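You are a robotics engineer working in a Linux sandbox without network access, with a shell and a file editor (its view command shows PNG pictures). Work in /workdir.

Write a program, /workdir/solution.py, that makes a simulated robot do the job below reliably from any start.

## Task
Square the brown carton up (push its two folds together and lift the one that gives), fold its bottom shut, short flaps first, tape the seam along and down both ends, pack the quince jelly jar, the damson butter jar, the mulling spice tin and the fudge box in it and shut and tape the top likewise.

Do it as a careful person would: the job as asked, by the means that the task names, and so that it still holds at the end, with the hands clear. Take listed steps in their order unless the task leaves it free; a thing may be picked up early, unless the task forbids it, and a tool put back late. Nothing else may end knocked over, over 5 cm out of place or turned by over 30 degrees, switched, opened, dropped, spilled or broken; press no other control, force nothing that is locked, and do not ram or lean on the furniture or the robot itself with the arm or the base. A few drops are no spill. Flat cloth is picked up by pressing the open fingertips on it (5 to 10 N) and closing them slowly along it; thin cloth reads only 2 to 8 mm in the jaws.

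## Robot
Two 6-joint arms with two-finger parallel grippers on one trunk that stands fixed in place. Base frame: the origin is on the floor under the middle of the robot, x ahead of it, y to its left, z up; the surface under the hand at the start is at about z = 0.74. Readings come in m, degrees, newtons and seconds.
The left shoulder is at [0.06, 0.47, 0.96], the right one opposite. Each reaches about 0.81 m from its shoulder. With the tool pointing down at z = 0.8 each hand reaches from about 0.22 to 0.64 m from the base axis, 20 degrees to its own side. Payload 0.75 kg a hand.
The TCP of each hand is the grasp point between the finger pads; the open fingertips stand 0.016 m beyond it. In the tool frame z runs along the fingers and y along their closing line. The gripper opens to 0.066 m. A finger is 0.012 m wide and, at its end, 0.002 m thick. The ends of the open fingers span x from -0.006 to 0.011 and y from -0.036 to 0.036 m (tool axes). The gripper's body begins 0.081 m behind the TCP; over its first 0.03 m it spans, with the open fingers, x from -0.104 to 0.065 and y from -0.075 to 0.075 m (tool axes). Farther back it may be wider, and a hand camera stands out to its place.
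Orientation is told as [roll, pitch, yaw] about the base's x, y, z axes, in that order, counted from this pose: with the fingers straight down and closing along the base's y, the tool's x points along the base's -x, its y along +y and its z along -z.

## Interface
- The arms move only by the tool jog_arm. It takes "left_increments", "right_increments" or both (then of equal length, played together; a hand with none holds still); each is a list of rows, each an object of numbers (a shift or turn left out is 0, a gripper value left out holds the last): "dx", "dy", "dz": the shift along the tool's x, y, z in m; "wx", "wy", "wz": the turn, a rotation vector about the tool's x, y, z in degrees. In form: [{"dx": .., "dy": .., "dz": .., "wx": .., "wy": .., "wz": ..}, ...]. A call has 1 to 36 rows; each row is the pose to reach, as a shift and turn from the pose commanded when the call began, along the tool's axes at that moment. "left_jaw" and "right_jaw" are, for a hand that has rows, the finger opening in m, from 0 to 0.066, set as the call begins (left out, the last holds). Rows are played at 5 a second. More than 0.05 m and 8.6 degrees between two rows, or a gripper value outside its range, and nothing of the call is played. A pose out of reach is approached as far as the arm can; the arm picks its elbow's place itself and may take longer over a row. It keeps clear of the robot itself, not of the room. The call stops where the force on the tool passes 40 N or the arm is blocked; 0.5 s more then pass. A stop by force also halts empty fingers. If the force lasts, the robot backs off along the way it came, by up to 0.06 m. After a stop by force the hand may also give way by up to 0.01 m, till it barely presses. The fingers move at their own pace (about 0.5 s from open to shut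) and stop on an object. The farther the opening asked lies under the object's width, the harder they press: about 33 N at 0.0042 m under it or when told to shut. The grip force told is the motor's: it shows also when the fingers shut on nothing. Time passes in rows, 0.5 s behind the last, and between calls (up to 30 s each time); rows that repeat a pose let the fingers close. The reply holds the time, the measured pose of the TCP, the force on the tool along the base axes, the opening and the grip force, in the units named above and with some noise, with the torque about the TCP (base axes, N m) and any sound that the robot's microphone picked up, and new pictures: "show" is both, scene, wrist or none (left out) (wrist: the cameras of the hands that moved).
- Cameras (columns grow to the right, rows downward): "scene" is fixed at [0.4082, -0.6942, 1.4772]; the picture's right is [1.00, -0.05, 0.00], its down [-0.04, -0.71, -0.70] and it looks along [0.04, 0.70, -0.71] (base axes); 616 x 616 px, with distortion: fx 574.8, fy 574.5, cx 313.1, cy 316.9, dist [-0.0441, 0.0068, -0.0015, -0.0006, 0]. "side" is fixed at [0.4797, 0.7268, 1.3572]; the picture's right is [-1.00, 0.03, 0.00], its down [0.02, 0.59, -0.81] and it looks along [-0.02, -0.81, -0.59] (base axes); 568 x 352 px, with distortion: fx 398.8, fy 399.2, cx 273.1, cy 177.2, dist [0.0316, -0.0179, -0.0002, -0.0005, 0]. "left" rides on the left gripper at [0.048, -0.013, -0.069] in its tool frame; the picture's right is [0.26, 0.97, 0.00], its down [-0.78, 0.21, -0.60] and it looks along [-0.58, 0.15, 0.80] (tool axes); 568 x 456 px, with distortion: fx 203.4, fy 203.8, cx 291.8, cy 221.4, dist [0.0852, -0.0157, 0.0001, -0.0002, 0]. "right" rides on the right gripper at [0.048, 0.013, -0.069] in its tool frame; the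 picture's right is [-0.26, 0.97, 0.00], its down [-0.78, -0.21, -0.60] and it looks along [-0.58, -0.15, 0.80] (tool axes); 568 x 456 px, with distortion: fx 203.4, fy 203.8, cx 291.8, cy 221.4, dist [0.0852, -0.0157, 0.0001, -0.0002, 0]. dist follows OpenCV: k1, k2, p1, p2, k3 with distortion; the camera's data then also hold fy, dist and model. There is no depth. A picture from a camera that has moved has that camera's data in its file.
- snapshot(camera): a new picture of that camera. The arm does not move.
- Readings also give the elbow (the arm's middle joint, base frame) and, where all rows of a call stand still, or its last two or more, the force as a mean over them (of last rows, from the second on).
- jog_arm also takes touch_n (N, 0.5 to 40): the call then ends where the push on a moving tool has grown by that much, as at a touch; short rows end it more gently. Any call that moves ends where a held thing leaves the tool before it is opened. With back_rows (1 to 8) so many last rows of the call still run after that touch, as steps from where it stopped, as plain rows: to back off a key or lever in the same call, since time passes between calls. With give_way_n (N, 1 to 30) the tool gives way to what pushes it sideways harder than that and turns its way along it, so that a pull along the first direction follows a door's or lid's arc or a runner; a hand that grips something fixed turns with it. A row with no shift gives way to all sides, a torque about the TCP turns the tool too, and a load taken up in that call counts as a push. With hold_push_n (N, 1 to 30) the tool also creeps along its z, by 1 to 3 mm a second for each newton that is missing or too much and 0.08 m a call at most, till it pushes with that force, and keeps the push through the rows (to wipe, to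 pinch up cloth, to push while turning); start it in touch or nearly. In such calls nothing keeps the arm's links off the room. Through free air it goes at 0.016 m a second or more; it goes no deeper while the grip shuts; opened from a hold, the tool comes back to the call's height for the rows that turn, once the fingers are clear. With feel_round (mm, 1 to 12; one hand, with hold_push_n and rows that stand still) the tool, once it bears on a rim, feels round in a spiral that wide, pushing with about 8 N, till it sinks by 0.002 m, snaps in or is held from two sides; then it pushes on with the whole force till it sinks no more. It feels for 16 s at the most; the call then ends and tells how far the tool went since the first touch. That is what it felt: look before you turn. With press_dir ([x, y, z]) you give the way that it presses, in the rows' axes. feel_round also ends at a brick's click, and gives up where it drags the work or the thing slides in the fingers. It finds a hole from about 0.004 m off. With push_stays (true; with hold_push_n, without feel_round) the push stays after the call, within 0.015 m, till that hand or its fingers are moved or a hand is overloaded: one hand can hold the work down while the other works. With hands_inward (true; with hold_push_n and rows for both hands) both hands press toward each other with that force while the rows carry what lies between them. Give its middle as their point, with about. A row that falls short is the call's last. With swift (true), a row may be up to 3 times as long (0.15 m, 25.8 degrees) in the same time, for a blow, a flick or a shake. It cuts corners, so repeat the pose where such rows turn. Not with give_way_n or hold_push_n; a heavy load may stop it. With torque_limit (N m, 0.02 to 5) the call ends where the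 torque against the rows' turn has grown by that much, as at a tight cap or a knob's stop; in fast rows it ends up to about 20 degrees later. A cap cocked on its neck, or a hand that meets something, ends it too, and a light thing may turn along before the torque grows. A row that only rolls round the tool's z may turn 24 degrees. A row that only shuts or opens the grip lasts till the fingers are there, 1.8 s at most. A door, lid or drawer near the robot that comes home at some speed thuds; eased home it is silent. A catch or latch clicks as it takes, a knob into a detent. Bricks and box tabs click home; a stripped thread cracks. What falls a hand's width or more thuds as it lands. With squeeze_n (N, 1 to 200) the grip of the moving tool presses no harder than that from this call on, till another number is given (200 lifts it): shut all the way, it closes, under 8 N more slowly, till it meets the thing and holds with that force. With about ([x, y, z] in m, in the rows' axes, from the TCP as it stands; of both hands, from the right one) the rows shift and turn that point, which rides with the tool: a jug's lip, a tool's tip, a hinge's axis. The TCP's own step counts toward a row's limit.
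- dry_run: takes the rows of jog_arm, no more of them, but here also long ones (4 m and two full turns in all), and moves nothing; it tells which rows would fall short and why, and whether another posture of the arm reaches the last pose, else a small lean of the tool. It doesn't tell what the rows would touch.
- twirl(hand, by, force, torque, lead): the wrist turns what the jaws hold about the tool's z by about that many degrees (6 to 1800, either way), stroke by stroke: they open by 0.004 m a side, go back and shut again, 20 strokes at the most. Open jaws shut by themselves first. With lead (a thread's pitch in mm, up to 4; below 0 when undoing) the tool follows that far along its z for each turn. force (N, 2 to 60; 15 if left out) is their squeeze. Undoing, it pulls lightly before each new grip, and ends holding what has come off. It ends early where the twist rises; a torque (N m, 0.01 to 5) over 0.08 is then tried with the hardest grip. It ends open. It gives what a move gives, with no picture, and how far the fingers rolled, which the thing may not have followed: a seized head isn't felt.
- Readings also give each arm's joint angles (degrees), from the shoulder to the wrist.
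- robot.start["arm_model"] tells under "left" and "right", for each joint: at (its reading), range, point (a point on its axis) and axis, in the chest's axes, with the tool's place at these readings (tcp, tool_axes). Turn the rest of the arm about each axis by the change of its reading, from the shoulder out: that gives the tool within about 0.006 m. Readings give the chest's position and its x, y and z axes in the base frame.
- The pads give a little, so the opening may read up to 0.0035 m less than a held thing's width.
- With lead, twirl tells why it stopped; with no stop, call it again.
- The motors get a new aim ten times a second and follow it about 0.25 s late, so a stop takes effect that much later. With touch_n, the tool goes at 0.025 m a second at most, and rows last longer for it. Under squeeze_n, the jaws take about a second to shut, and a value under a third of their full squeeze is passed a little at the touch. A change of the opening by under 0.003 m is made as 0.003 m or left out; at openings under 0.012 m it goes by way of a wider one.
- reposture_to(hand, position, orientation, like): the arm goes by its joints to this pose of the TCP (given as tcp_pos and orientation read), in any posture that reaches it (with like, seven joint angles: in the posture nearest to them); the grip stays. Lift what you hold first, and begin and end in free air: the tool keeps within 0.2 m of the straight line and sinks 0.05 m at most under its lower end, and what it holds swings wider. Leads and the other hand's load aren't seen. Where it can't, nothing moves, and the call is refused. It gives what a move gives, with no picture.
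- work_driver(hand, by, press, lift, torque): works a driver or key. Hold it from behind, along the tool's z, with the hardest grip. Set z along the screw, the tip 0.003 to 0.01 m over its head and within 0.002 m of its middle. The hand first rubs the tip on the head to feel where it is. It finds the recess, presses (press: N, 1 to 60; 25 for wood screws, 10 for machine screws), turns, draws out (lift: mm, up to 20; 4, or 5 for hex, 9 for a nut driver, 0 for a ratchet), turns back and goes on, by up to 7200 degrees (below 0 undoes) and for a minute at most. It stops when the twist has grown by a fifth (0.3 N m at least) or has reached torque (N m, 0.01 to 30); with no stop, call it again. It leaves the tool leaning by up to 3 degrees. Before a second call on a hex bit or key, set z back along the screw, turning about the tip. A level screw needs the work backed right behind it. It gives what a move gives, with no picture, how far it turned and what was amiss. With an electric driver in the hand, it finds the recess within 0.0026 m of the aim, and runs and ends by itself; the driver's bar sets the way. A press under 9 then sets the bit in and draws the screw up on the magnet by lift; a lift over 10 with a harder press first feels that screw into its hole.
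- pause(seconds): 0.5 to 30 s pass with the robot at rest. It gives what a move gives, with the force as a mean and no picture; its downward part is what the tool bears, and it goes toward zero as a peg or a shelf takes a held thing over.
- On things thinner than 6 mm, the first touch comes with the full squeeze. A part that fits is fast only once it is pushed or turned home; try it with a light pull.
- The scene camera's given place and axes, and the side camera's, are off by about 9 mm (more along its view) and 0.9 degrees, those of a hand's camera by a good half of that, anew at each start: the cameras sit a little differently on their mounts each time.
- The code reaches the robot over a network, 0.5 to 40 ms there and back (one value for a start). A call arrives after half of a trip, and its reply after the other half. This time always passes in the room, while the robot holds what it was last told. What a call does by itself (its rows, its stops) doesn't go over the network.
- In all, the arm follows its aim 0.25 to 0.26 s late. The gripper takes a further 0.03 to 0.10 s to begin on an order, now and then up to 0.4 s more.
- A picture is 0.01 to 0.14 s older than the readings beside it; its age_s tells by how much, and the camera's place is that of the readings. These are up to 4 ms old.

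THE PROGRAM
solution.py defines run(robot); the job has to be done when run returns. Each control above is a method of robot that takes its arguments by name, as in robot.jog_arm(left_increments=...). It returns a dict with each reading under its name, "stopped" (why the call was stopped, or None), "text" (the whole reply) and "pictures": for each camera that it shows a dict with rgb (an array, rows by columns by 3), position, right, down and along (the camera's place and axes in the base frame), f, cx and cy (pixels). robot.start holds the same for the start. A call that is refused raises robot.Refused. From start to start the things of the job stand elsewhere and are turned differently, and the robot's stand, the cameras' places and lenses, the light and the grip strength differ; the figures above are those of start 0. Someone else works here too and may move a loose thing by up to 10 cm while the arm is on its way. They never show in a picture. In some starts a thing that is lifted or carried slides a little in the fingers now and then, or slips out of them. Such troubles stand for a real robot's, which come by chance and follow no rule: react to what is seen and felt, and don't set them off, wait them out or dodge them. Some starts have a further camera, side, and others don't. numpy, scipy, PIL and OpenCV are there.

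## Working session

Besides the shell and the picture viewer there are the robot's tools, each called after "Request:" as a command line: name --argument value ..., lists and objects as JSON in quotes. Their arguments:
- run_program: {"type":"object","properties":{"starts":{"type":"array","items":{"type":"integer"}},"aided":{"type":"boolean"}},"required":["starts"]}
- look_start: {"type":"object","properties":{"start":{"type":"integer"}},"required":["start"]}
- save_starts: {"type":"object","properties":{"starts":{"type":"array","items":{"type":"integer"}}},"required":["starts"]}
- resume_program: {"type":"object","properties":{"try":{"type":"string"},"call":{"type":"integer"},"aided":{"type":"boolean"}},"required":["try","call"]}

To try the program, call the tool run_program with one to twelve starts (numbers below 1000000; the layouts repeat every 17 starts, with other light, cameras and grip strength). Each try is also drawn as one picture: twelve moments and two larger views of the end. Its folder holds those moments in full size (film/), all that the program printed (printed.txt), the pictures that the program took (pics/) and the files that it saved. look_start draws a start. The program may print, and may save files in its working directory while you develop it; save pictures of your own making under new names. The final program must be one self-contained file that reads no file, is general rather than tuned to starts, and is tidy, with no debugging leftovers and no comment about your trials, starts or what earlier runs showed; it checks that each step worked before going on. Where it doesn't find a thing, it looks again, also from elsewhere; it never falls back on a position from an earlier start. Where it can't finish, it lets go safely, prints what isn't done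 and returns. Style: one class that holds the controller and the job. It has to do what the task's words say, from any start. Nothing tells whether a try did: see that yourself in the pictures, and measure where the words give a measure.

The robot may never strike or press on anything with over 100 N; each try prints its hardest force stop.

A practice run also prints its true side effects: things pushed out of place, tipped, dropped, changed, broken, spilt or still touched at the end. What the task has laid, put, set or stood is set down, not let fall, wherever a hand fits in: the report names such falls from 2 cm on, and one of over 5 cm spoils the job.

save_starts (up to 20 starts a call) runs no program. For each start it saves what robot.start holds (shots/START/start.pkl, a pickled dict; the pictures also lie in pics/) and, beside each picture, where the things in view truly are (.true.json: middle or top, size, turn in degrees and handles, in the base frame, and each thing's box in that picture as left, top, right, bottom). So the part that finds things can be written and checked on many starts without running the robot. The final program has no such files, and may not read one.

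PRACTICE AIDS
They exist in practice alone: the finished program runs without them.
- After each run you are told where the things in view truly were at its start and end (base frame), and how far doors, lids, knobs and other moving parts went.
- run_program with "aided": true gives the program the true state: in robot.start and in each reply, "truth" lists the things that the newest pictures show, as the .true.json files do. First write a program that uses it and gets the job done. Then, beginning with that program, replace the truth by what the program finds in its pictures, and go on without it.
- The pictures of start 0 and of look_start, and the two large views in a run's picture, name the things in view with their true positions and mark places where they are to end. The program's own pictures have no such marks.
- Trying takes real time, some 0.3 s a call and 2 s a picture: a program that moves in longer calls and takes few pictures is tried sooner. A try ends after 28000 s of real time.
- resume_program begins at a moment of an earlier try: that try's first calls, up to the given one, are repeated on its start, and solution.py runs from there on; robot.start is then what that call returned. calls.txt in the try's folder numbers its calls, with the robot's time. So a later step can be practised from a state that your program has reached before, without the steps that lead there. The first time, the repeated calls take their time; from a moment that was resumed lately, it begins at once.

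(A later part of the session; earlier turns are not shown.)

Request:
run_program --starts '[400,401,402,403,404,405,406,407]' --aided true

```text
start 400: the program ran to its end; ended at 591 s after 514 calls; force stops 0; side effects: none; picture: runs/094_start400/film.png
truly, at the start (base frame, m): brown carton middle [0.37, -0.19, 0.742], turned -90.0 degrees; quince jelly jar middle [0.327, 0.146, 0.784], turned 99.0 degrees; brown carton inside top [0.325, -0.19, 0.818], turned -90.0 degrees; damson butter jar middle [0.322, 0.236, 0.784], turned 99.0 degrees; mulling spice tin middle [0.427, 0.152, 0.773], turned 85.0 degrees; fudge box middle [0.422, 0.242, 0.766], turned 96.0 degrees; brown carton left wall middle [0.37, -0.155, 0.748], turned to 2.0 degrees (shut 90.0, open 0.0); brown carton left top flap middle [0.455, -0.155, 0.748], turned to 0.0 degrees (shut 90.0, open 0.0); brown carton front top flap middle [0.459, -0.19, 0.742], turned to 0.0 degrees (shut 90.0, open 0.0); brown carton left bottom flap middle [0.285, -0.155, 0.748], turned to 0.0 degrees (shut 90.0, open 0.0); brown carton front bottom flap middle [0.281, -0.19, 0.742], turned to 0.0 degrees (shut 90.0, open 0.0); brown carton back wall middle [0.37, -0.34, 0.751], turned to 178.0 degrees (shut 90.0, open 0.0); brown carton back top flap middle [0.459, -0.34, 0.751], turned to 0.0 degrees (shut 90.0, open 0.0); brown carton back bottom flap middle [0.281, -0.34, 0.751], turned to 0.0 degrees (shut 90.0, open 0.0); brown carton right wall middle [0.37, -0.375, 0.744], turned to 2.0 degrees (shut 90.0, open 0.0); brown carton right top flap middle [0.455, -0.375, 0.744], turned to -0.0 degrees (shut 90.0, open 0.0)
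truly, at the end (base frame, m): brown carton middle [0.351, -0.345, 0.792], turned -180.0 degrees; quince jelly jar middle [0.327, 0.146, 0.784], turned 99.0 degrees; brown carton inside top [0.351, -0.268, 0.748], turned -180.0 degrees; damson butter jar middle [0.322, 0.236, 0.784], turned 99.0 degrees; mulling spice tin middle [0.571, -0.048, 0.766], turned -65.0 degrees; fudge box middle [0.416, -0.298, 0.765], turned -177.0 degrees; brown carton front top flap middle [0.351, -0.376, 0.865], turned to -54.9 degrees (shut 90.0, open 0.0); brown carton left top flap middle [0.464, -0.267, 0.877], turned to 0.0 degrees (shut 90.0, open 0.0); brown carton right top flap middle [0.24, -0.268, 0.877], turned to -0.0 degrees (shut 90.0, open 0.0); red tape gun middle [0.421, -0.628, 0.769], turned 17.0 degrees; brown carton front bottom flap middle [0.351, -0.306, 0.742], turned to 90.2 degrees (shut 90.0, open 0.0); brown carton left wall middle [0.464, -0.267, 0.792], turned to 90.6 degrees (shut 90.0, open 0.0); brown carton right wall middle [0.24, -0.268, 0.792], turned to 90.6 degrees (shut 90.0, open 0.0); brown carton left bottom flap middle [0.426, -0.267, 0.746], turned to 89.9 degrees (shut 90.0, open 0.0); brown carton back top flap middle [0.353, -0.16, 0.865], turned to -54.7 degrees (shut 90.0, open 0.0); brown carton right bottom flap middle [0.278, -0.268, 0.746], turned to 89.9 degrees (shut 90.0, open 0.0)
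truly, parts that move: brown carton left wall turns from 90 (shut) to 0 (open) degrees: 2 at the start, 2 to 135 on the way, 90.6 at the end; brown carton left top flap turns from 90 (shut) to 0 (open) degrees: 0 at the start, 0 to 0 on the way, 0 at the end; brown carton front top flap turns from 90 (shut) to 0 (open) degrees: 0 at the start, -110.6 to 5.2 on the way, -54.9 at the end; brown carton left bottom flap turns from 90 (shut) to 0 (open) degrees: 0 at the start, 0 to 107.2 on the way, 89.9 at the end; brown carton front bottom flap turns from 90 (shut) to 0 (open) degrees: 0 at the start, -5.5 to 90.3 on the way, 90.2 at the end; brown carton back wall turns from 90 (shut) to 0 (open) degrees: 178 at the start, 45 to 178 on the way, 89.4 at the end; brown carton back top flap turns from 90 (shut) to 0 (open) degrees: 0 at the start, -110.5 to 2.5 on the way, -54.7 at the end; brown carton back bottom flap turns from 90 (shut) to 0 (open) degrees: 0 at the start, -1.5 to 90.3 on the way, 90.2 at the end
Trying again, as the fallen fudge box slipped out of the fingers
Trying again, as a place is out of the left arm's reach
Trying again, as a place is out of the left arm's reach
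Trying again, as a place is out of the left arm's reach
Trying again, as a place is out of the left arm's reach
Trying again, as a place is out of the left arm's reach
Trying again, as a place is out of the left arm's reach

start 401: the program ran to its end; ended at 682 s after 583 calls; force stops 6, the hardest at 53 N; side effects: mulling tin was dropped, not set down; mulling spice tin was let fall 7 cm into its place; picture: runs/094_start401/film.png
truly, at the start (base frame, m): brown carton middle [0.37, -0.24, 0.742], turned -90.0 degrees; quince jelly jar middle [0.421, 0.183, 0.784], turned -115.0 degrees; brown carton inside top [0.325, -0.24, 0.818], turned -90.0 degrees; damson butter jar middle [0.375, 0.106, 0.784], turned -115.0 degrees; mulling spice tin middle [0.335, 0.234, 0.773], turned -129.0 degrees; fudge box middle [0.289, 0.157, 0.766], turned -118.0 degrees; preserves board middle [0.355, 0.17, 0.744], turned -121.0 degrees; brown carton left bottom flap middle [0.285, -0.205, 0.748], turned to 0.0 degrees (shut 90.0, open 0.0); brown carton left wall middle [0.37, -0.205, 0.748], turned to 2.0 degrees (shut 90.0, open 0.0); brown carton front bottom flap middle [0.281, -0.24, 0.742], turned to 0.0 degrees (shut 90.0, open 0.0); brown carton left top flap middle [0.455, -0.205, 0.748], turned to 0.0 degrees (shut 90.0, open 0.0); brown carton front top flap middle [0.459, -0.24, 0.742], turned to 0.0 degrees (shut 90.0, open 0.0); brown carton back bottom flap middle [0.281, -0.39, 0.751], turned to 0.0 degrees (shut 90.0, open 0.0); brown carton back wall middle [0.37, -0.39, 0.751], turned to 178.0 degrees (shut 90.0, open 0.0); brown carton right bottom flap middle [0.285, -0.425, 0.744], turned to -0.0 degrees (shut 90.0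, open 0.0); brown carton back top flap middle [0.459, -0.39, 0.751], turned to 0.0 degrees (shut 90.0, open 0.0)
truly, at the end (base frame, m): brown carton middle [0.341, -0.168, 0.792], turned -180.0 degrees; quince jelly jar middle [0.422, 0.181, 0.784], turned -115.0 degrees; brown carton inside top [0.341, -0.091, 0.749], turned -180.0 degrees; damson butter jar middle [0.378, 0.097, 0.784], turned -107.0 degrees; mulling spice tin middle [0.337, 0.134, 0.774], turned -37.0 degrees; fudge box middle [0.404, -0.106, 0.766], turned 180.0 degrees; brown carton front top flap middle [0.342, -0.201, 0.864], turned to -55.8 degrees (shut 90.0, open 0.0); brown carton back top flap middle [0.34, 0.014, 0.87], turned to -51.3 degrees (shut 90.0, open 0.0); preserves board middle [0.356, 0.168, 0.744], turned -121.0 degrees; brown carton right top flap middle [0.229, -0.094, 0.879], turned to -0.0 degrees (shut 90.0, open 0.0); brown carton left top flap middle [0.452, -0.092, 0.879], turned to 0.0 degrees (shut 90.0, open 0.0); brown carton back wall middle [0.34, -0.015, 0.795], turned to 90.0 degrees (shut 90.0, open 0.0); brown carton right wall middle [0.229, -0.092, 0.794], turned to 90.0 degrees (shut 90.0, open 0.0); brown carton left wall middle [0.452, -0.09, 0.794], turned to 90.0 degrees (shut 90.0, open 0.0); brown carton back bottom flap middle [0.34, -0.052, 0.744], turned to 90.2 degrees (shut 90.0, open 0.0); brown carton right bottom flap middle [0.267, -0.091, 0.747], turned to 89.9 degrees (shut 90.0, open 0.0)
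truly, parts that move: brown carton left bottom flap turns from 90 (shut) to 0 (open) degrees: 0 at the start, 0 to 106.6 on the way, 89.9 at the end; brown carton left wall turns from 90 (shut) to 0 (open) degrees: 2 at the start, 2 to 135 on the way, 90 at the end; brown carton front bottom flap turns from 90 (shut) to 0 (open) degrees: 0 at the start, -6 to 90.3 on the way, 89.1 at the end; brown carton left top flap turns from 90 (shut) to 0 (open) degrees: 0 at the start, 0 to 0 on the way, 0 at the end; brown carton front top flap turns from 90 (shut) to 0 (open) degrees: 0 at the start, -111.8 to 5.5 on the way, -55.8 at the end; brown carton back bottom flap turns from 90 (shut) to 0 (open) degrees: 0 at the start, -1.5 to 90.3 on the way, 90.2 at the end; brown carton back wall turns from 90 (shut) to 0 (open) degrees: 178 at the start, 45 to 178 on the way, 90 at the end; brown carton right bottom flap turns from 90 (shut) to 0 (open) degrees: -0 at the start, -0 to 106.6 on the way, 89.9 at the end
Trying again, as the fudge box slipped out of the fingers
Trying again, as the left arm was blocked
Trying again, as the left arm was blocked
Trying again, as the left arm was blocked
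Trying again, as the left arm was blocked
Trying again, as the left arm was blocked
Trying again, as the left arm was blocked

start 402: the program ran to its end; ended at 461 s after 402 calls; force stops 0; side effects: mulling tin was dropped, not set down; mulling spice tin was let fall 7 cm into its place; picture: runs/094_start402/film.png
truly, at the start (base frame, m): brown carton middle [0.42, -0.04, 0.742], turned -90.0 degrees; quince jelly jar middle [0.421, 0.304, 0.784], turned 176.0 degrees; brown carton inside top [0.375, -0.04, 0.818], turned -90.0 degrees; damson butter jar middle [0.333, 0.32, 0.784], turned 176.0 degrees; mulling spice tin middle [0.439, 0.402, 0.773], turned 162.0 degrees; fudge box middle [0.351, 0.418, 0.766], turned 173.0 degrees; brown carton left bottom flap middle [0.335, -0.005, 0.748], turned to 0.0 degrees (shut 90.0, open 0.0); preserves board middle [0.386, 0.361, 0.744], turned 170.0 degrees; brown carton front bottom flap middle [0.331, -0.04, 0.742], turned to 0.0 degrees (shut 90.0, open 0.0); brown carton left wall middle [0.42, -0.005, 0.748], turned to 2.0 degrees (shut 90.0, open 0.0); brown carton back bottom flap middle [0.331, -0.19, 0.751], turned to 0.0 degrees (shut 90.0, open 0.0); brown carton back wall middle [0.42, -0.19, 0.751], turned to 178.0 degrees (shut 90.0, open 0.0); brown carton left top flap middle [0.505, -0.005, 0.748], turned to 0.0 degrees (shut 90.0, open 0.0); brown carton front top flap middle [0.509, -0.04, 0.742], turned to 0.0 degrees (shut 90.0, open 0.0); brown carton right bottom flap middle [0.335, -0.225, 0.744], turned to -0.0 degrees (shut 90.0, open 0.0); brown carton right wall middle [0.42, -0.225, 0.744], turned to 2.0 degrees (shut 90.0, open 0.0)
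truly, at the end (base frame, m): brown carton middle [0.345, -0.13, 0.792], turned -180.0 degrees; quince jelly jar middle [0.421, 0.304, 0.784], turned 176.0 degrees; damson butter jar middle [0.332, 0.32, 0.784], turned 176.0 degrees; mulling spice tin middle [0.39, 0.378, 0.774], turned 51.0 degrees; fudge box middle [0.409, -0.063, 0.767], turned -177.0 degrees; preserves board middle [0.386, 0.361, 0.744], turned 170.0 degrees; brown carton front top flap middle [0.345, -0.164, 0.863], turned to -56.8 degrees (shut 90.0, open 0.0); brown carton left top flap middle [0.457, -0.055, 0.879], turned to 0.0 degrees (shut 90.0, open 0.0); brown carton right top flap middle [0.233, -0.056, 0.879], turned to -0.0 degrees (shut 90.0, open 0.0); red tape gun middle [0.45, -0.382, 0.769], turned -6.0 degrees; brown carton left wall middle [0.457, -0.053, 0.794], turned to 89.8 degrees (shut 90.0, open 0.0); brown carton right wall middle [0.233, -0.054, 0.794], turned to 89.8 degrees (shut 90.0, open 0.0); brown carton left bottom flap middle [0.419, -0.052, 0.747], turned to 89.9 degrees (shut 90.0, open 0.0); brown carton right bottom flap middle [0.271, -0.052, 0.747], turned to 89.9 degrees (shut 90.0, open 0.0); brown carton back top flap middle [0.345, 0.054, 0.868], turned to -57.0 degrees (shut 90.0, open 0.0); brown carton back wall middle [0.345, 0.023, 0.796], turned to 90.2 degrees (shut 90.0, open 0.0)
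truly, parts that move: brown carton left bottom flap turns from 90 (shut) to 0 (open) degrees: 0 at the start, 0 to 103.9 on the way, 89.9 at the end; brown carton front bottom flap turns from 90 (shut) to 0 (open) degrees: 0 at the start, -5.4 to 90.3 on the way, 88.6 at the end; brown carton left wall turns from 90 (shut) to 0 (open) degrees: 2 at the start, 2 to 135 on the way, 89.8 at the end; brown carton back bottom flap turns from 90 (shut) to 0 (open) degrees: 0 at the start, -1.5 to 90.3 on the way, 90.2 at the end; brown carton back wall turns from 90 (shut) to 0 (open) degrees: 178 at the start, 45 to 178 on the way, 90.2 at the end; brown carton left top flap turns from 90 (shut) to 0 (open) degrees: 0 at the start, 0 to 0 on the way, 0 at the end; brown carton front top flap turns from 90 (shut) to 0 (open) degrees: 0 at the start, -113.3 to 5.1 on the way, -56.8 at the end; brown carton right bottom flap turns from 90 (shut) to 0 (open) degrees: -0 at the start, -0 to 107.2 on the way, 89.9 at the end
The left hand is not clear, as a place is out of the left arm's reach.

start 403: the program ran to its end; ended at 700 s after 619 calls; force stops 0; side effects: mulling spice tin was let fall 5 cm into its place; picture: runs/094_start403/film.png
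truly, at the start (base frame, m): brown carton middle [0.37, -0.19, 0.742], turned -90.0 degrees; quince jelly jar middle [0.354, 0.142, 0.784], turned 107.0 degrees; brown carton inside top [0.325, -0.19, 0.818], turned -90.0 degrees; damson butter jar middle [0.336, 0.23, 0.784], turned 107.0 degrees; mulling spice tin middle [0.452, 0.161, 0.773], turned 93.0 degrees; fudge box middle [0.434, 0.25, 0.766], turned 104.0 degrees; brown carton left bottom flap middle [0.285, -0.155, 0.748], turned to 0.0 degrees (shut 90.0, open 0.0); brown carton left wall middle [0.37, -0.155, 0.748], turned to 2.0 degrees (shut 90.0, open 0.0); brown carton front bottom flap middle [0.281, -0.19, 0.742], turned to 0.0 degrees (shut 90.0, open 0.0); brown carton left top flap middle [0.455, -0.155, 0.748], turned to 0.0 degrees (shut 90.0, open 0.0); brown carton front top flap middle [0.459, -0.19, 0.742], turned to 0.0 degrees (shut 90.0, open 0.0); brown carton back wall middle [0.37, -0.34, 0.751], turned to 178.0 degrees (shut 90.0, open 0.0); brown carton back bottom flap middle [0.281, -0.34, 0.751], turned to 0.0 degrees (shut 90.0, open 0.0); preserves board middle [0.394, 0.196, 0.744], turned 101.0 degrees; brown carton back top flap middle [0.459, -0.34, 0.751], turned to 0.0 degrees (shut 90.0, open 0.0); brown carton right bottom flap middle [0.285, -0.375, 0.744], turned to -0.0 degrees (shut 90.0, open 0.0)
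truly, at the end (base frame, m): brown carton middle [0.346, -0.204, 0.792], turned -180.0 degrees; quince jelly jar middle [0.354, 0.142, 0.784], turned 107.0 degrees; damson butter jar middle [0.336, 0.23, 0.784], turned 107.0 degrees; mulling spice tin middle [0.504, 0.151, 0.775], turned 17.0 degrees; fudge box middle [0.409, -0.12, 0.765], turned 3.0 degrees; brown carton front top flap middle [0.346, -0.236, 0.865], turned to -55.0 degrees (shut 90.0, open 0.0); brown carton left top flap middle [0.455, -0.127, 0.877], turned to -0.2 degrees (shut 90.0, open 0.0); brown carton right top flap middle [0.232, -0.129, 0.877], turned to 0.2 degrees (shut 90.0, open 0.0); preserves board middle [0.394, 0.196, 0.744], turned 101.0 degrees; brown carton back top flap middle [0.34, -0.02, 0.865], turned to -54.9 degrees (shut 90.0, open 0.0); brown carton front bottom flap middle [0.346, -0.166, 0.742], turned to 90.2 degrees (shut 90.0, open 0.0); brown carton left wall middle [0.455, -0.127, 0.792], turned to 88.2 degrees (shut 90.0, open 0.0); brown carton right wall middle [0.231, -0.128, 0.792], turned to 88.2 degrees (shut 90.0, open 0.0); brown carton left bottom flap middle [0.417, -0.128, 0.746], turned to 89.9 degrees (shut 90.0, open 0.0); brown carton right bottom flap middle [0.27, -0.127, 0.746], turned to 89.9 degrees (shut 90.0, open 0.0); brown carton back wall middle [0.34, -0.051, 0.792], turned to 91.8 degrees (shut 90.0, open 0.0)
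truly, parts that move: brown carton left bottom flap turns from 90 (shut) to 0 (open) degrees: 0 at the start, 0 to 107.6 on the way, 89.9 at the end; brown carton left wall turns from 90 (shut) to 0 (open) degrees: 2 at the start, 2 to 135 on the way, 88.2 at the end; brown carton front bottom flap turns from 90 (shut) to 0 (open) degrees: 0 at the start, -4.8 to 90.3 on the way, 90.2 at the end; brown carton left top flap turns from 90 (shut) to 0 (open) degrees: 0 at the start, -0.3 to 0 on the way, -0.2 at the end; brown carton front top flap turns from 90 (shut) to 0 (open) degrees: 0 at the start, -110.4 to 15.5 on the way, -55 at the end; brown carton back wall turns from 90 (shut) to 0 (open) degrees: 178 at the start, 45 to 178 on the way, 91.8 at the end; brown carton back bottom flap turns from 90 (shut) to 0 (open) degrees: 0 at the start, -22.7 to 90.3 on the way, 90.2 at the end; brown carton back top flap turns from 90 (shut) to 0 (open) degrees: 0 at the start, -110.5 to 3.1 on the way, -54.9 at the end
Trying again, as the left arm was blocked
Trying again, as the spice tin is no longer under the hand
Trying again, as the spice tin is no longer under the hand
Trying again, as the spice tin is no longer under the hand
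Trying again, as the spice tin is no longer under the hand
Trying again, as the spice tin is no longer under the hand

start 404: the program ran to its end; ended at 644 s after 570 calls; force stops 0; side effects: fudge box was dropped, not set down; fudge box was let fall 18 cm into its place; picture: runs/094_start404/film.png
truly, at the start (base frame, m): brown carton middle [0.37, -0.24, 0.742], turned -90.0 degrees; quince jelly jar middle [0.508, 0.187, 0.784], turned -89.0 degrees; brown carton inside top [0.325, -0.24, 0.818], turned -90.0 degrees; damson butter jar middle [0.5, 0.097, 0.784], turned -89.0 degrees; mulling spice tin middle [0.409, 0.196, 0.773], turned -103.0 degrees; fudge box middle [0.401, 0.106, 0.766], turned -92.0 degrees; brown carton left wall middle [0.37, -0.205, 0.748], turned to 2.0 degrees (shut 90.0, open 0.0); brown carton left top flap middle [0.455, -0.205, 0.748], turned to 0.0 degrees (shut 90.0, open 0.0); brown carton front top flap middle [0.459, -0.24, 0.742], turned to 0.0 degrees (shut 90.0, open 0.0); brown carton left bottom flap middle [0.285, -0.205, 0.748], turned to 0.0 degrees (shut 90.0, open 0.0); preserves board middle [0.454, 0.147, 0.744], turned -95.0 degrees; brown carton front bottom flap middle [0.281, -0.24, 0.742], turned to 0.0 degrees (shut 90.0, open 0.0); carton leaflet middle [0.636, -0.181, 0.873], turned -89.0 degrees; brown carton back wall middle [0.37, -0.39, 0.751], turned to 178.0 degrees (shut 90.0, open 0.0); brown carton back top flap middle [0.459, -0.39, 0.751], turned to 0.0 degrees (shut 90.0, open 0.0); brown carton back bottom flap middle [0.281, -0.39, 0.751], turned to 0.0 degrees (shut 90.0, open 0.0)
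truly, at the end (base frame, m): brown carton middle [0.317, -0.164, 0.792], turned -180.0 degrees; quince jelly jar middle [0.509, 0.188, 0.784], turned -89.0 degrees; damson butter jar middle [0.5, 0.098, 0.784], turned -89.0 degrees; mulling spice tin middle [0.206, 0.188, 0.766], turned 157.0 degrees; fudge box middle [0.409, 0.04, 0.758], turned 85.0 degrees; brown carton front top flap middle [0.317, -0.196, 0.865], turned to -55.6 degrees (shut 90.0, open 0.0); brown carton left top flap middle [0.428, -0.087, 0.877], turned to -0.0 degrees (shut 90.0, open 0.0); brown carton right top flap middle [0.204, -0.088, 0.877], turned to 0.0 degrees (shut 90.0, open 0.0); brown carton back top flap middle [0.315, 0.02, 0.866], turned to -53.3 degrees (shut 90.0, open 0.0); brown carton front bottom flap middle [0.317, -0.126, 0.742], turned to 90.2 degrees (shut 90.0, open 0.0); brown carton left wall middle [0.428, -0.087, 0.792], turned to 89.4 degrees (shut 90.0, open 0.0); brown carton right wall middle [0.204, -0.088, 0.792], turned to 89.4 degrees (shut 90.0, open 0.0); brown carton left bottom flap middle [0.39, -0.088, 0.746], turned to 89.9 degrees (shut 90.0, open 0.0); brown carton right bottom flap middle [0.242, -0.087, 0.746], turned to 89.9 degrees (shut 90.0, open 0.0); brown carton back wall middle [0.315, -0.011, 0.792], turned to 90.6 degrees (shut 90.0, open 0.0); brown carton back bottom flap middle [0.315, -0.049, 0.742], turned to 90.2 degrees (shut 90.0, open 0.0)
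truly, parts that move: brown carton left wall turns from 90 (shut) to 0 (open) degrees: 2 at the start, 2 to 135 on the way, 89.4 at the end; brown carton left top flap turns from 90 (shut) to 0 (open) degrees: 0 at the start, 0 to 0 on the way, -0 at the end; brown carton front top flap turns from 90 (shut) to 0 (open) degrees: 0 at the start, -111.9 to 4.8 on the way, -55.6 at the end; brown carton left bottom flap turns from 90 (shut) to 0 (open) degrees: 0 at the start, 0 to 107.9 on the way, 89.9 at the end; brown carton front bottom flap turns from 90 (shut) to 0 (open) degrees: 0 at the start, -6.6 to 90.3 on the way, 90.2 at the end; brown carton back wall turns from 90 (shut) to 0 (open) degrees: 178 at the start, 45 to 178 on the way, 90.6 at the end; brown carton back top flap turns from 90 (shut) to 0 (open) degrees: 0 at the start, -107.8 to 1.7 on the way, -53.3 at the end; brown carton back bottom flap turns from 90 (shut) to 0 (open) degrees: 0 at the start, -1.5 to 90.3 on the way, 90.2 at the end
Trying again, as a place is out of the left arm's reach
Trying again, as the fudge box is not in the jaws
Trying again, as the fudge box is not to be seen
Trying again, as the fingers do not get round the fallen spice tin
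Trying again, as the fallen spice tin is not in the jaws
Trying again, as the fallen spice tin is not in the jaws
Trying again, as the fallen spice tin is not in the jaws

start 405: the program ran to its end; ended at 591 s after 519 calls; force stops 0; side effects: none; picture: runs/094_start405/film.png
truly, at the start (base frame, m): brown carton middle [0.47, -0.14, 0.742], turned -90.0 degrees; quince jelly jar middle [0.399, 0.205, 0.784], turned 94.0 degrees; brown carton inside top [0.425, -0.14, 0.818], turned -90.0 degrees; damson butter jar middle [0.402, 0.295, 0.784], turned 94.0 degrees; mulling spice tin middle [0.499, 0.203, 0.773], turned 80.0 degrees; fudge box middle [0.502, 0.293, 0.766], turned 91.0 degrees; brown carton left bottom flap middle [0.385, -0.105, 0.748], turned to 0.0 degrees (shut 90.0, open 0.0); brown carton front bottom flap middle [0.381, -0.14, 0.742], turned to 0.0 degrees (shut 90.0, open 0.0); brown carton left wall middle [0.47, -0.105, 0.748], turned to 2.0 degrees (shut 90.0, open 0.0); brown carton back bottom flap middle [0.381, -0.29, 0.751], turned to 0.0 degrees (shut 90.0, open 0.0); brown carton left top flap middle [0.555, -0.105, 0.748], turned to 0.0 degrees (shut 90.0, open 0.0); brown carton back wall middle [0.47, -0.29, 0.751], turned to 178.0 degrees (shut 90.0, open 0.0); brown carton front top flap middle [0.559, -0.14, 0.742], turned to 0.0 degrees (shut 90.0, open 0.0); brown carton right bottom flap middle [0.385, -0.325, 0.744], turned to -0.0 degrees (shut 90.0, open 0.0); preserves board middle [0.45, 0.249, 0.744], turned 88.0 degrees; brown carton right wall middle [0.47, -0.325, 0.744], turned to 2.0 degrees (shut 90.0, open 0.0)
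truly, at the end (base frame, m): brown carton middle [0.376, -0.11, 0.792], turned -180.0 degrees; quince jelly jar middle [0.399, 0.205, 0.784], turned 94.0 degrees; brown carton inside top [0.376, -0.032, 0.75], turned -180.0 degrees; damson butter jar middle [0.402, 0.295, 0.784], turned 94.0 degrees; mulling spice tin middle [0.372, -0.068, 0.768], turned 122.0 degrees; fudge box middle [0.437, -0.018, 0.768], turned -1.0 degrees; brown carton back top flap middle [0.374, 0.07, 0.873], turned to -48.8 degrees (shut 90.0, open 0.0); brown carton front top flap middle [0.376, -0.144, 0.863], turned to -57.0 degrees (shut 90.0, open 0.0); brown carton back wall middle [0.374, 0.043, 0.796], turned to 90.5 degrees (shut 90.0, open 0.0); brown carton left top flap middle [0.487, -0.036, 0.879], turned to 0.0 degrees (shut 90.0, open 0.0); brown carton right top flap middle [0.263, -0.036, 0.879], turned to -0.0 degrees (shut 90.0, open 0.0); brown carton back bottom flap middle [0.374, 0.006, 0.745], turned to 90.2 degrees (shut 90.0, open 0.0); brown carton left wall middle [0.487, -0.033, 0.794], turned to 89.5 degrees (shut 90.0, open 0.0); brown carton right wall middle [0.263, -0.033, 0.794], turned to 89.5 degrees (shut 90.0, open 0.0); brown carton front bottom flap middle [0.376, -0.071, 0.742], turned to 88.5 degrees (shut 90.0, open 0.0); preserves board middle [0.45, 0.249, 0.744], turned 88.0 degrees
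truly, parts that move: brown carton left bottom flap turns from 90 (shut) to 0 (open) degrees: 0 at the start, 0 to 104.3 on the way, 89.9 at the end; brown carton front bottom flap turns from 90 (shut) to 0 (open) degrees: 0 at the start, -5.9 to 90.3 on the way, 88.5 at the end; brown carton left wall turns from 90 (shut) to 0 (open) degrees: 2 at the start, 2 to 135 on the way, 89.5 at the end; brown carton back bottom flap turns from 90 (shut) to 0 (open) degrees: 0 at the start, -0.9 to 90.3 on the way, 90.2 at the end; brown carton left top flap turns from 90 (shut) to 0 (open) degrees: 0 at the start, 0 to 0 on the way, 0 at the end; brown carton back wall turns from 90 (shut) to 0 (open) degrees: 178 at the start, 45 to 178 on the way, 90.5 at the end; brown carton front top flap turns from 90 (shut) to 0 (open) degrees: 0 at the start, -114.5 to 4.7 on the way, -57 at the end; brown carton right bottom flap turns from 90 (shut) to 0 (open) degrees: -0 at the start, -0 to 107.2 on the way, 89.9 at the end
Trying again, as the fudge box is no longer under the hand

start 406: the program ran to its end; ended at 590 s after 530 calls; force stops 0; side effects: none; picture: runs/094_start406/film.png
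truly, at the start (base frame, m): brown carton middle [0.37, -0.09, 0.742], turned -90.0 degrees; quince jelly jar middle [0.442, 0.271, 0.784], turned 91.0 degrees; brown carton inside top [0.325, -0.09, 0.818], turned -90.0 degrees; damson butter jar middle [0.45, 0.36, 0.784], turned 91.0 degrees; mulling spice tin middle [0.542, 0.262, 0.773], turned 77.0 degrees; fudge box middle [0.55, 0.351, 0.766], turned 88.0 degrees; brown carton left wall middle [0.37, -0.055, 0.748], turned to 2.0 degrees (shut 90.0, open 0.0); brown carton left bottom flap middle [0.285, -0.055, 0.748], turned to 0.0 degrees (shut 90.0, open 0.0); brown carton front bottom flap middle [0.281, -0.09, 0.742], turned to 0.0 degrees (shut 90.0, open 0.0); brown carton left top flap middle [0.455, -0.055, 0.748], turned to 0.0 degrees (shut 90.0, open 0.0); brown carton front top flap middle [0.459, -0.09, 0.742], turned to 0.0 degrees (shut 90.0, open 0.0); brown carton back wall middle [0.37, -0.24, 0.751], turned to 178.0 degrees (shut 90.0, open 0.0); brown carton back bottom flap middle [0.281, -0.24, 0.751], turned to 0.0 degrees (shut 90.0, open 0.0); brown carton back top flap middle [0.459, -0.24, 0.751], turned to 0.0 degrees (shut 90.0, open 0.0); brown carton right wall middle [0.37, -0.275, 0.744], turned to 2.0 degrees (shut 90.0, open 0.0); brown carton right bottom flap middle [0.285, -0.275, 0.744], turned to -0.0 degrees (shut 90.0, open 0.0)
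truly, at the end (base frame, m): brown carton middle [0.338, -0.128, 0.792], turned 174.0 degrees; quince jelly jar middle [0.442, 0.271, 0.784], turned 91.0 degrees; brown carton inside top [0.346, -0.052, 0.748], turned 174.0 degrees; damson butter jar middle [0.45, 0.36, 0.784], turned 91.0 degrees; mulling spice tin middle [0.336, -0.083, 0.769], turned 174.0 degrees; fudge box middle [0.408, -0.083, 0.765], turned -4.0 degrees; brown carton back top flap middle [0.351, 0.056, 0.866], turned to -53.6 degrees (shut 90.0, open 0.0); brown carton front top flap middle [0.335, -0.159, 0.865], turned to -55.0 degrees (shut 90.0, open 0.0); brown carton back wall middle [0.348, 0.025, 0.792], turned to 92.3 degrees (shut 90.0, open 0.0); brown carton right top flap middle [0.231, -0.04, 0.877], turned to -0.0 degrees (shut 90.0, open 0.0); brown carton left top flap middle [0.454, -0.063, 0.877], turned to 0.0 degrees (shut 90.0, open 0.0); brown carton back bottom flap middle [0.344, -0.013, 0.742], turned to 90.2 degrees (shut 90.0, open 0.0); brown carton right wall middle [0.231, -0.04, 0.792], turned to 87.7 degrees (shut 90.0, open 0.0); brown carton left wall middle [0.454, -0.063, 0.792], turned to 87.7 degrees (shut 90.0, open 0.0); brown carton right bottom flap middle [0.27, -0.043, 0.746], turned to 89.9 degrees (shut 90.0, open 0.0); brown carton left bottom flap middle [0.416, -0.06, 0.746], turned to 89.9 degrees (shut 90.0, open 0.0)
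truly, parts that move: brown carton left wall turns from 90 (shut) to 0 (open) degrees: 2 at the start, 2 to 135 on the way, 87.7 at the end; brown carton left bottom flap turns from 90 (shut) to 0 (open) degrees: 0 at the start, 0 to 105.6 on the way, 89.9 at the end; brown carton front bottom flap turns from 90 (shut) to 0 (open) degrees: 0 at the start, -5.5 to 90.3 on the way, 90 at the end; brown carton left top flap turns from 90 (shut) to 0 (open) degrees: 0 at the start, 0 to 0 on the way, 0 at the end; brown carton front top flap turns from 90 (shut) to 0 (open) degrees: 0 at the start, -110.4 to 5.3 on the way, -55 at the end; brown carton back wall turns from 90 (shut) to 0 (open) degrees: 178 at the start, 45 to 178 on the way, 92.3 at the end; brown carton back bottom flap turns from 90 (shut) to 0 (open) degrees: 0 at the start, -1.5 to 90.3 on the way, 90.2 at the end; brown carton back top flap turns from 90 (shut) to 0 (open) degrees: 0 at the start, -107.6 to 2.1 on the way, -53.6 at the end
Trying again, as the fudge box is not in the jaws
Trying again, as the fudge box is not in the jaws

start 407: the program ran to its end; ended at 781 s after 618 calls; force stops 1, the hardest at 45 N; side effects: none; picture: runs/094_start407/film.png
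truly, at the start (base frame, m): brown carton middle [0.37, -0.19, 0.742], turned -90.0 degrees; quince jelly jar middle [0.45, 0.175, 0.784], turned -84.0 degrees; brown carton inside top [0.325, -0.19, 0.818], turned -90.0 degrees; damson butter jar middle [0.45, 0.085, 0.784], turned -84.0 degrees; mulling spice tin middle [0.35, 0.175, 0.773], turned -98.0 degrees; fudge box middle [0.35, 0.085, 0.766], turned -87.0 degrees; brown carton back wall middle [0.37, -0.34, 0.751], turned to 178.0 degrees (shut 90.0, open 0.0); brown carton left wall middle [0.37, -0.155, 0.748], turned to 2.0 degrees (shut 90.0, open 0.0); brown carton back top flap middle [0.459, -0.34, 0.751], turned to 0.0 degrees (shut 90.0, open 0.0); brown carton front top flap middle [0.459, -0.19, 0.742], turned to 0.0 degrees (shut 90.0, open 0.0); brown carton left top flap middle [0.455, -0.155, 0.748], turned to 0.0 degrees (shut 90.0, open 0.0); brown carton back bottom flap middle [0.281, -0.34, 0.751], turned to 0.0 degrees (shut 90.0, open 0.0); brown carton front bottom flap middle [0.281, -0.19, 0.742], turned to 0.0 degrees (shut 90.0, open 0.0); brown carton left bottom flap middle [0.285, -0.155, 0.748], turned to 0.0 degrees (shut 90.0, open 0.0); preserves board middle [0.4, 0.13, 0.744], turned -90.0 degrees; carton leaflet middle [0.692, -0.17, 0.873], turned -81.0 degrees
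truly, at the end (base frame, m): brown carton middle [0.35, -0.125, 0.792], turned 180.0 degrees; quince jelly jar middle [0.451, 0.174, 0.784], turned -83.0 degrees; brown carton inside top [0.35, -0.049, 0.748], turned 180.0 degrees; damson butter jar middle [0.45, 0.084, 0.784], turned -83.0 degrees; mulling spice tin middle [0.336, -0.085, 0.77], turned -1.0 degrees; fudge box middle [0.413, -0.066, 0.765], turned 2.0 degrees; brown carton back top flap middle [0.348, 0.059, 0.865], turned to -54.4 degrees (shut 90.0, open 0.0); brown carton front top flap middle [0.349, -0.157, 0.865], turned to -55.3 degrees (shut 90.0, open 0.0); brown carton back wall middle [0.348, 0.028, 0.792], turned to 91.1 degrees (shut 90.0, open 0.0); brown carton right top flap middle [0.237, -0.048, 0.877], turned to -0.0 degrees (shut 90.0, open 0.0); brown carton left top flap middle [0.461, -0.049, 0.877], turned to 0.0 degrees (shut 90.0, open 0.0); preserves board middle [0.4, 0.13, 0.744], turned -90.0 degrees; brown carton back bottom flap middle [0.348, -0.01, 0.742], turned to 90.2 degrees (shut 90.0, open 0.0); brown carton right wall middle [0.237, -0.047, 0.792], turned to 88.9 degrees (shut 90.0, open 0.0); brown carton left wall middle [0.461, -0.049, 0.792], turned to 88.9 degrees (shut 90.0, open 0.0); brown carton right bottom flap middle [0.275, -0.047, 0.746], turned to 89.8 degrees (shut 90.0, open 0.0)
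truly, parts that move: brown carton back wall turns from 90 (shut) to 0 (open) degrees: 178 at the start, 45 to 178 on the way, 91.1 at the end; brown carton left wall turns from 90 (shut) to 0 (open) degrees: 2 at the start, 2 to 135 on the way, 88.9 at the end; brown carton back top flap turns from 90 (shut) to 0 (open) degrees: 0 at the start, -109.8 to 2 on the way, -54.4 at the end; brown carton front top flap turns from 90 (shut) to 0 (open) degrees: 0 at the start, -111.3 to 4.4 on the way, -55.3 at the end; brown carton left top flap turns from 90 (shut) to 0 (open) degrees: 0 at the start, 0 to 0 on the way, 0 at the end; brown carton back bottom flap turns from 90 (shut) to 0 (open) degrees: 0 at the start, -0.5 to 90.3 on the way, 90.2 at the end; brown carton front bottom flap turns from 90 (shut) to 0 (open) degrees: 0 at the start, -5.1 to 90.3 on the way, 90 at the end; brown carton left bottom flap turns from 90 (shut) to 0 (open) degrees: 0 at the start, 0 to 105.8 on the way, 89.8 at the end
Taping again, as the strip is not whole
Trying again, as the left arm was blocked
```

```bash
cd /workdir/runs; for s in 094_*; do echo "## $s"; awk 'index($0,"=== 9")==1{p=1} p' $s/out.txt | grep -E "^---|lie#|BAD lie|RETRY|FAILED|packed#|^===" | grep -v "lie#[0-9]*  \(qui\|dam\)" | sed -E 's/\[ +/[/g; s/ +/ /g' | awk '/--- tip fudge|=== 9/{m="fud"} /--- tip spice|=== 10/{m="spi"} !/lie#/ || index($0," " m "[")' | awk '!(/RETRY/ && seen[$0]++>0)' | cut -c1-165 | awk '/lie#/{if(n++>=1)next} /^---|^===/{n=0} {print}'; done
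```

```text
## 094_start400
=== 9 pack the fudge box call=255 t=320.1 W=470
--- tip fudge box call=255
 lie#42 fud[418 83]ERR[-3 0]-1 y48 1.30 fal[400 91]ERR[-21 8]-1 y228 0.82 TRUE [0.421, 0.083, 0.763] 6 49.0 [0.74, 0.786]
--- tip fudge box call=286
 lie#50 fud[390 60]ERR[3 -7]-8 y36 0.59 fal[380 64]ERR[-7 -3]4 y48 1.50 TRUE [0.387, 0.066, 0.77] 104 -136.0 [0.74, 0.799]
--- tip fudge box call=324
 RETRY the fallen fudge box slipped out of the fingers
 lie#57 fud[338 39]ERR[-7 2]5 y48 0.92 fal[330 43]ERR[-14 6]5 y48 1.15 TRUE [0.345, 0.037, 0.758] 180 -137.0 [0.74, 0.776]
 BAD lie fudge box
 packed#64 fudge box True
=== 10 pack the spice tin call=401 t=478.9 W=655
--- tip spice tin call=401
 lie#73 spi[339 144]ERR[-232 192] y0 1.09 fal[337 246]ERR[-234 294]-79 y36 0.56 TRUE [0.571, -0.048, 0.766] 90 -65.0 [0.731, 0.801]
--- tip spice tin call=439
 RETRY a place is out of the left arm's reach
 lie#78 spi[327 241]ERR[-244 289] y0 0.89 fal[333 251]ERR[-238 299]-55 y240 0.55 TRUE [0.571, -0.048, 0.766] 90 -65.0 [0.731, 0.801]
--- tip spice tin call=456
 lie#82 spi[327 241]ERR[-244 289] y0 0.91 fal[331 249]ERR[-240 297]-67 y48 0.56 TRUE [0.571, -0.048, 0.766] 90 -65.0 [0.731, 0.801]
=== FAILED )
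## 094_start401
=== 9 pack the fudge box call=262 t=330.2 W=485
--- tip fudge box call=262
 RETRY the fudge box slipped out of the fingers
 lie#45 fud[280 164]ERR[-2 4]2 y60 1.69 fal[270 160]ERR[-12 0]2 y240 0.67 TRUE [0.282, 0.16, 0.766] 0 -122.0 [0.748, 0.784]
--- tip fudge box call=292
 lie#52 fud[440 96]ERR[-4 5]-2 y72 1.19 fal[196 338]ERR[-248 247]-74 y0 0.52 TRUE [0.444, 0.091, 0.763] 7 -106.0 [0.74, 0.787]
--- tip fudge box call=323
 lie#59 fud[253 147]ERR[-1 4]4 y120 1.57 fal[251 141]ERR[-3 -2]4 y300 0.75 TRUE [0.254, 0.143, 0.766] 0 -64.0 [0.748, 0.784]
 packed#65 fudge box True
=== 10 pack the spice tin call=394 t=474.1 W=653
--- tip spice tin call=394
 lie#73 spi[307 139]ERR[-17 -6] y0 0.63 fal[395 109]ERR[71 -36]36 y0 0.52 TRUE [0.324, 0.145, 0.774] 90 -36.0 [0.743, 0.805]
--- tip spice tin call=425
 RETRY the left arm was blocked
 lie#80 spi[307 137]ERR[-17 -8] y0 0.71 fal[257 -25]ERR[-67 -170]36 y0 0.55 TRUE [0.324, 0.145, 0.774] 90 -36.0 [0.743, 0.805]
 BAD lie spice tin
--- tip spice tin call=452
 lie#86 spi[307 136]ERR[-17 -9] y0 0.73 fal[257 -26]ERR[-67 -171]36 y0 0.54 TRUE [0.324, 0.145, 0.774] 90 -36.0 [0.743, 0.805]
 BAD lie spice tin
 BAD lie spice tin
=== FAILED d_place, self.look_over_goods, 5)
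## 094_start402
=== 9 pack the fudge box call=247 t=287.2 W=427
--- tip fudge box call=247
 lie#43 fud[482 252]ERR[-5 1]-3 y72 1.07 fal[462 254]ERR[-25 3]9 y264 0.52 TRUE [0.487, 0.251, 0.762] 6 -105.0 [0.74, 0.785]
--- tip fudge box call=278
 lie#50 fud[488 245]ERR[-10 1]-4 y84 1.39 fal[474 249]ERR[-24 5]-4 y84 0.89 TRUE [0.498, 0.244, 0.758] 0 -92.0 [0.74, 0.776]
--- tip fudge box call=309
 lie#57 fud[492 261]ERR[-11 1]0 y24 1.41 fal[482 265]ERR[-21 5]-12 y12 0.73 TRUE [0.503, 0.26, 0.758] 0 -156.0 [0.74, 0.776]
 packed#62 fudge box True
=== 10 pack the spice tin call=373 t=434.4 W=602
--- tip spice tin call=373
=== FAILED ^^
## 094_start403
=== 9 pack the fudge box call=298 t=371.9 W=537
--- tip fudge box call=298
 lie#49 fud[487 99]ERR[-3 -1]-5 y60 1.17 fal[473 103]ERR[-17 3]7 y252 0.61 TRUE [0.49, 0.1, 0.763] 7 65.0 [0.74, 0.786]
--- tip fudge box call=329
 lie#56 fud[481 106]ERR[-3 -2]-6 y84 1.44 fal[469 108]ERR[-15 0]6 y276 0.81 TRUE [0.484, 0.108, 0.763] 10 90.0 [0.74, 0.786]
--- tip fudge box call=360
 lie#63 fud[475 103]ERR[-3 -2]-7 y84 1.40 fal[463 107]ERR[-15 2]5 y276 0.89 TRUE [0.478, 0.105, 0.763] 9 91.0 [0.74, 0.786]
 packed#69 fudge box True
=== 10 pack the spice tin call=431 t=524.6 W=713
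--- tip spice tin call=431
 lie#78 spi[475 101]ERR[-2 -6] y0 1.16 fal[349 237]ERR[-128 130]-8 y36 0.56 TRUE [0.477, 0.107, 0.77] 12 44.0 [0.738, 0.801]
--- tip spice tin call=469
 RETRY the spice tin is no longer under the hand
 lie#86 spi[565 98]ERR[-10 -2] y0 0.99 fal[305 -6]ERR[-270 -106]26 y84 0.61 TRUE [0.575, 0.1, 0.765] 0 58.0 [0.74, 0.79]
--- tip spice tin call=495
 lie#93 spi[361 135]ERR[-143 -16] y0 0.84 fal[345 237]ERR[-159 86]31 y48 0.61 TRUE [0.504, 0.151, 0.775] 33 17.0 [0.739, 0.811]
 BAD lie spice tin
=== FAILED Traceback (most recent call last):
## 094_start404
=== 9 pack the fudge box call=264 t=333.2 W=483
--- tip fudge box call=264
 RETRY a place is out of the left arm's reach
--- tip fudge box call=284
 RETRY the fudge box is not in the jaws
--- tip fudge box call=309
 RETRY the fudge box is not to be seen
 packed#50 fudge box False
=== 10 pack the spice tin call=341 t=411.9 W=566
--- tip spice tin call=341
 lie#58 spi[426 147]ERR[2 -1] y0 1.76 fal[434 147]ERR[10 -1]-15 y48 0.58 TRUE [0.424, 0.148, 0.773] 0 -117.0 [0.748, 0.798]
--- tip spice tin call=372
 lie#66 spi[436 146]ERR[-11 -8] y0 0.79 fal[420 36]ERR[-27 -118]46 y0 0.66 TRUE [0.447, 0.154, 0.774] 90 -46.0 [0.741, 0.807]
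--- tip spice tin call=410
 lie#73 spi[635 -21]ERR[428 -209] y0 0.68 fal[419 37]ERR[212 -151]24 y180 0.66 TRUE [0.207, 0.188, 0.766] 90 156.0 [0.729, 0.803]
 RETRY the fingers do not get round the fallen spice tin
 RETRY the fallen spice tin is not in the jaws
=== FAILED ceback (most recent call last):
## 094_start405
=== 9 pack the fudge box call=258 t=319.9 W=470
--- tip fudge box call=258
 RETRY the fudge box is no longer under the hand
 lie#44 fud[486 271]ERR[5 1]4 y96 1.53 fal[476 277]ERR[-5 7]-8 y84 0.70 TRUE [0.481, 0.27, 0.766] 0 92.0 [0.748, 0.784]
--- tip fudge box call=277
 lie#51 fud[512 274]ERR[3 3]5 y96 1.50 fal[468 258]ERR[-41 -13]89 y0 0.67 TRUE [0.509, 0.271, 0.766] 0 91.0 [0.748, 0.784]
--- tip fudge box call=308
 lie#58 fud[509 266]ERR[4 1]-5 y84 1.44 fal[464 256]ERR[-40 -9]-89 y0 0.68 TRUE [0.505, 0.265, 0.766] 0 89.0 [0.748, 0.784]
 packed#64 fudge box True
=== 10 pack the spice tin call=379 t=448.3 W=634
--- tip spice tin call=379
 lie#72 spi[413 201]ERR[-83 -77] y0 1.04 fal[341 93]ERR[-155 -185]-5 y168 0.62 TRUE [0.496, 0.278, 0.774] 90 173.0 [0.743, 0.805]
 BAD lie spice tin
--- tip spice tin call=410
 lie#79 spi[414 201]ERR[-103 8] y0 1.20 fal[340 97]ERR[-177 -96]-90 y84 0.57 TRUE [0.517, 0.193, 0.774] 90 174.0 [0.738, 0.81]
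--- tip spice tin call=441
 lie#86 spi[597 147] y0 1.37 fal[345 95] y264 0.62 TRUE None None None None
 packed#93 spice tin True
=== END 590.6
## 094_start406
=== 9 pack the fudge box call=265 t=298.4 W=453
--- tip fudge box call=265
 lie#49 fud[588 187]ERR[-12 4]-1 y72 1.12 fal[576 195]ERR[-24 12]-1 y252 0.73 TRUE [0.6, 0.183, 0.76] 2 73.0 [0.74, 0.779]
--- tip fudge box call=296
 RETRY the fudge box is not in the jaws
 lie#56 fud[593 181]ERR[-12 2]-5 y84 1.43 fal[579 189]ERR[-26 10]-5 y84 0.89 TRUE [0.605, 0.179, 0.758] 0 89.0 [0.74, 0.776]
--- tip fudge box call=323
 lie#63 fud[593 193]ERR[-11 3]-2 y84 1.58 fal[579 197]ERR[-25 7]-2 y84 0.83 TRUE [0.604, 0.19, 0.758] 0 86.0 [0.74, 0.776]
 packed#69 fudge box True
=== 10 pack the spice tin call=390 t=436.7 W=622
--- tip spice tin call=390
 lie#77 spi[359 254]ERR[-8 2] y0 0.92 fal[363 252]ERR[-4 0]-81 y180 0.54 TRUE [0.367, 0.252, 0.77] 81 81.0 [0.733, 0.806]
 BAD lie spice tin
--- tip spice tin call=421
 lie#84 spi[452 264]ERR[-93 -19] y0 0.81 fal[472 368]ERR[-73 85]-73 y24 0.53 TRUE [0.545, 0.283, 0.774] 90 97.0 [0.74, 0.808]
--- tip spice tin call=452
 lie#91 spi[449 265]ERR[20 213] y0 0.87 fal[461 365]ERR[32 313]-65 y36 0.55 TRUE [0.429, 0.052, 0.766] 90 -79.0 [0.737, 0.795]
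 BAD lie spice tin
 packed#98 fallen spice tin True
=== END 589.8
## 094_start407
=== 9 pack the fudge box call=339 t=452.5 W=658
--- tip fudge box call=339
 lie#62 fud[274 74]ERR[-5 1]-3 y120 1.79 fal[270 76]ERR[-9 3]9 y132 0.94 TRUE [0.279, 0.073, 0.763] 6 -57.0 [0.74, 0.786]
--- tip fudge box call=370
 lie#70 fud[324 76]ERR[-2 2]-4 y132 1.71 fal[314 80]ERR[-12 6]-4 y132 1.00 TRUE [0.326, 0.074, 0.766] 0 136.0 [0.748, 0.784]
--- tip fudge box call=408
 lie#77 fud[356 27]ERR[-5 0]1 y132 1.69 fal[352 31]ERR[-9 4]1 y132 1.06 TRUE [0.36, 0.027, 0.764] 8 -49.0 [0.74, 0.787]
 packed#84 fudge box True
=== 10 pack the spice tin call=487 t=635.2 W=873
--- tip spice tin call=487
 lie#92 spi[544 17]ERR[145 -104] y0 0.99 fal[370 129]ERR[-29 8]11 y84 0.49 TRUE [0.399, 0.121, 0.774] 90 73.0 [0.748, 0.8]
 BAD lie spice tin
--- tip spice tin call=518
 RETRY the left arm was blocked
 lie#100 spi[541 15]ERR[142 -106] y0 0.89 fal[357 23]ERR[-42 -98]-73 y180 0.69 TRUE [0.399, 0.121, 0.774] 90 73.0 [0.748, 0.801]
--- tip spice tin call=547
 lie#107 spi[339 151]ERR[-10 -3] y0 0.91 fal[357 23]ERR[8 -131]45 y180 0.68 TRUE [0.349, 0.154, 0.774] 90 -45.0 [0.745, 0.803]
 BAD lie spice tin
 packed#113 fallen spice tin False
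=== END 781.0
```

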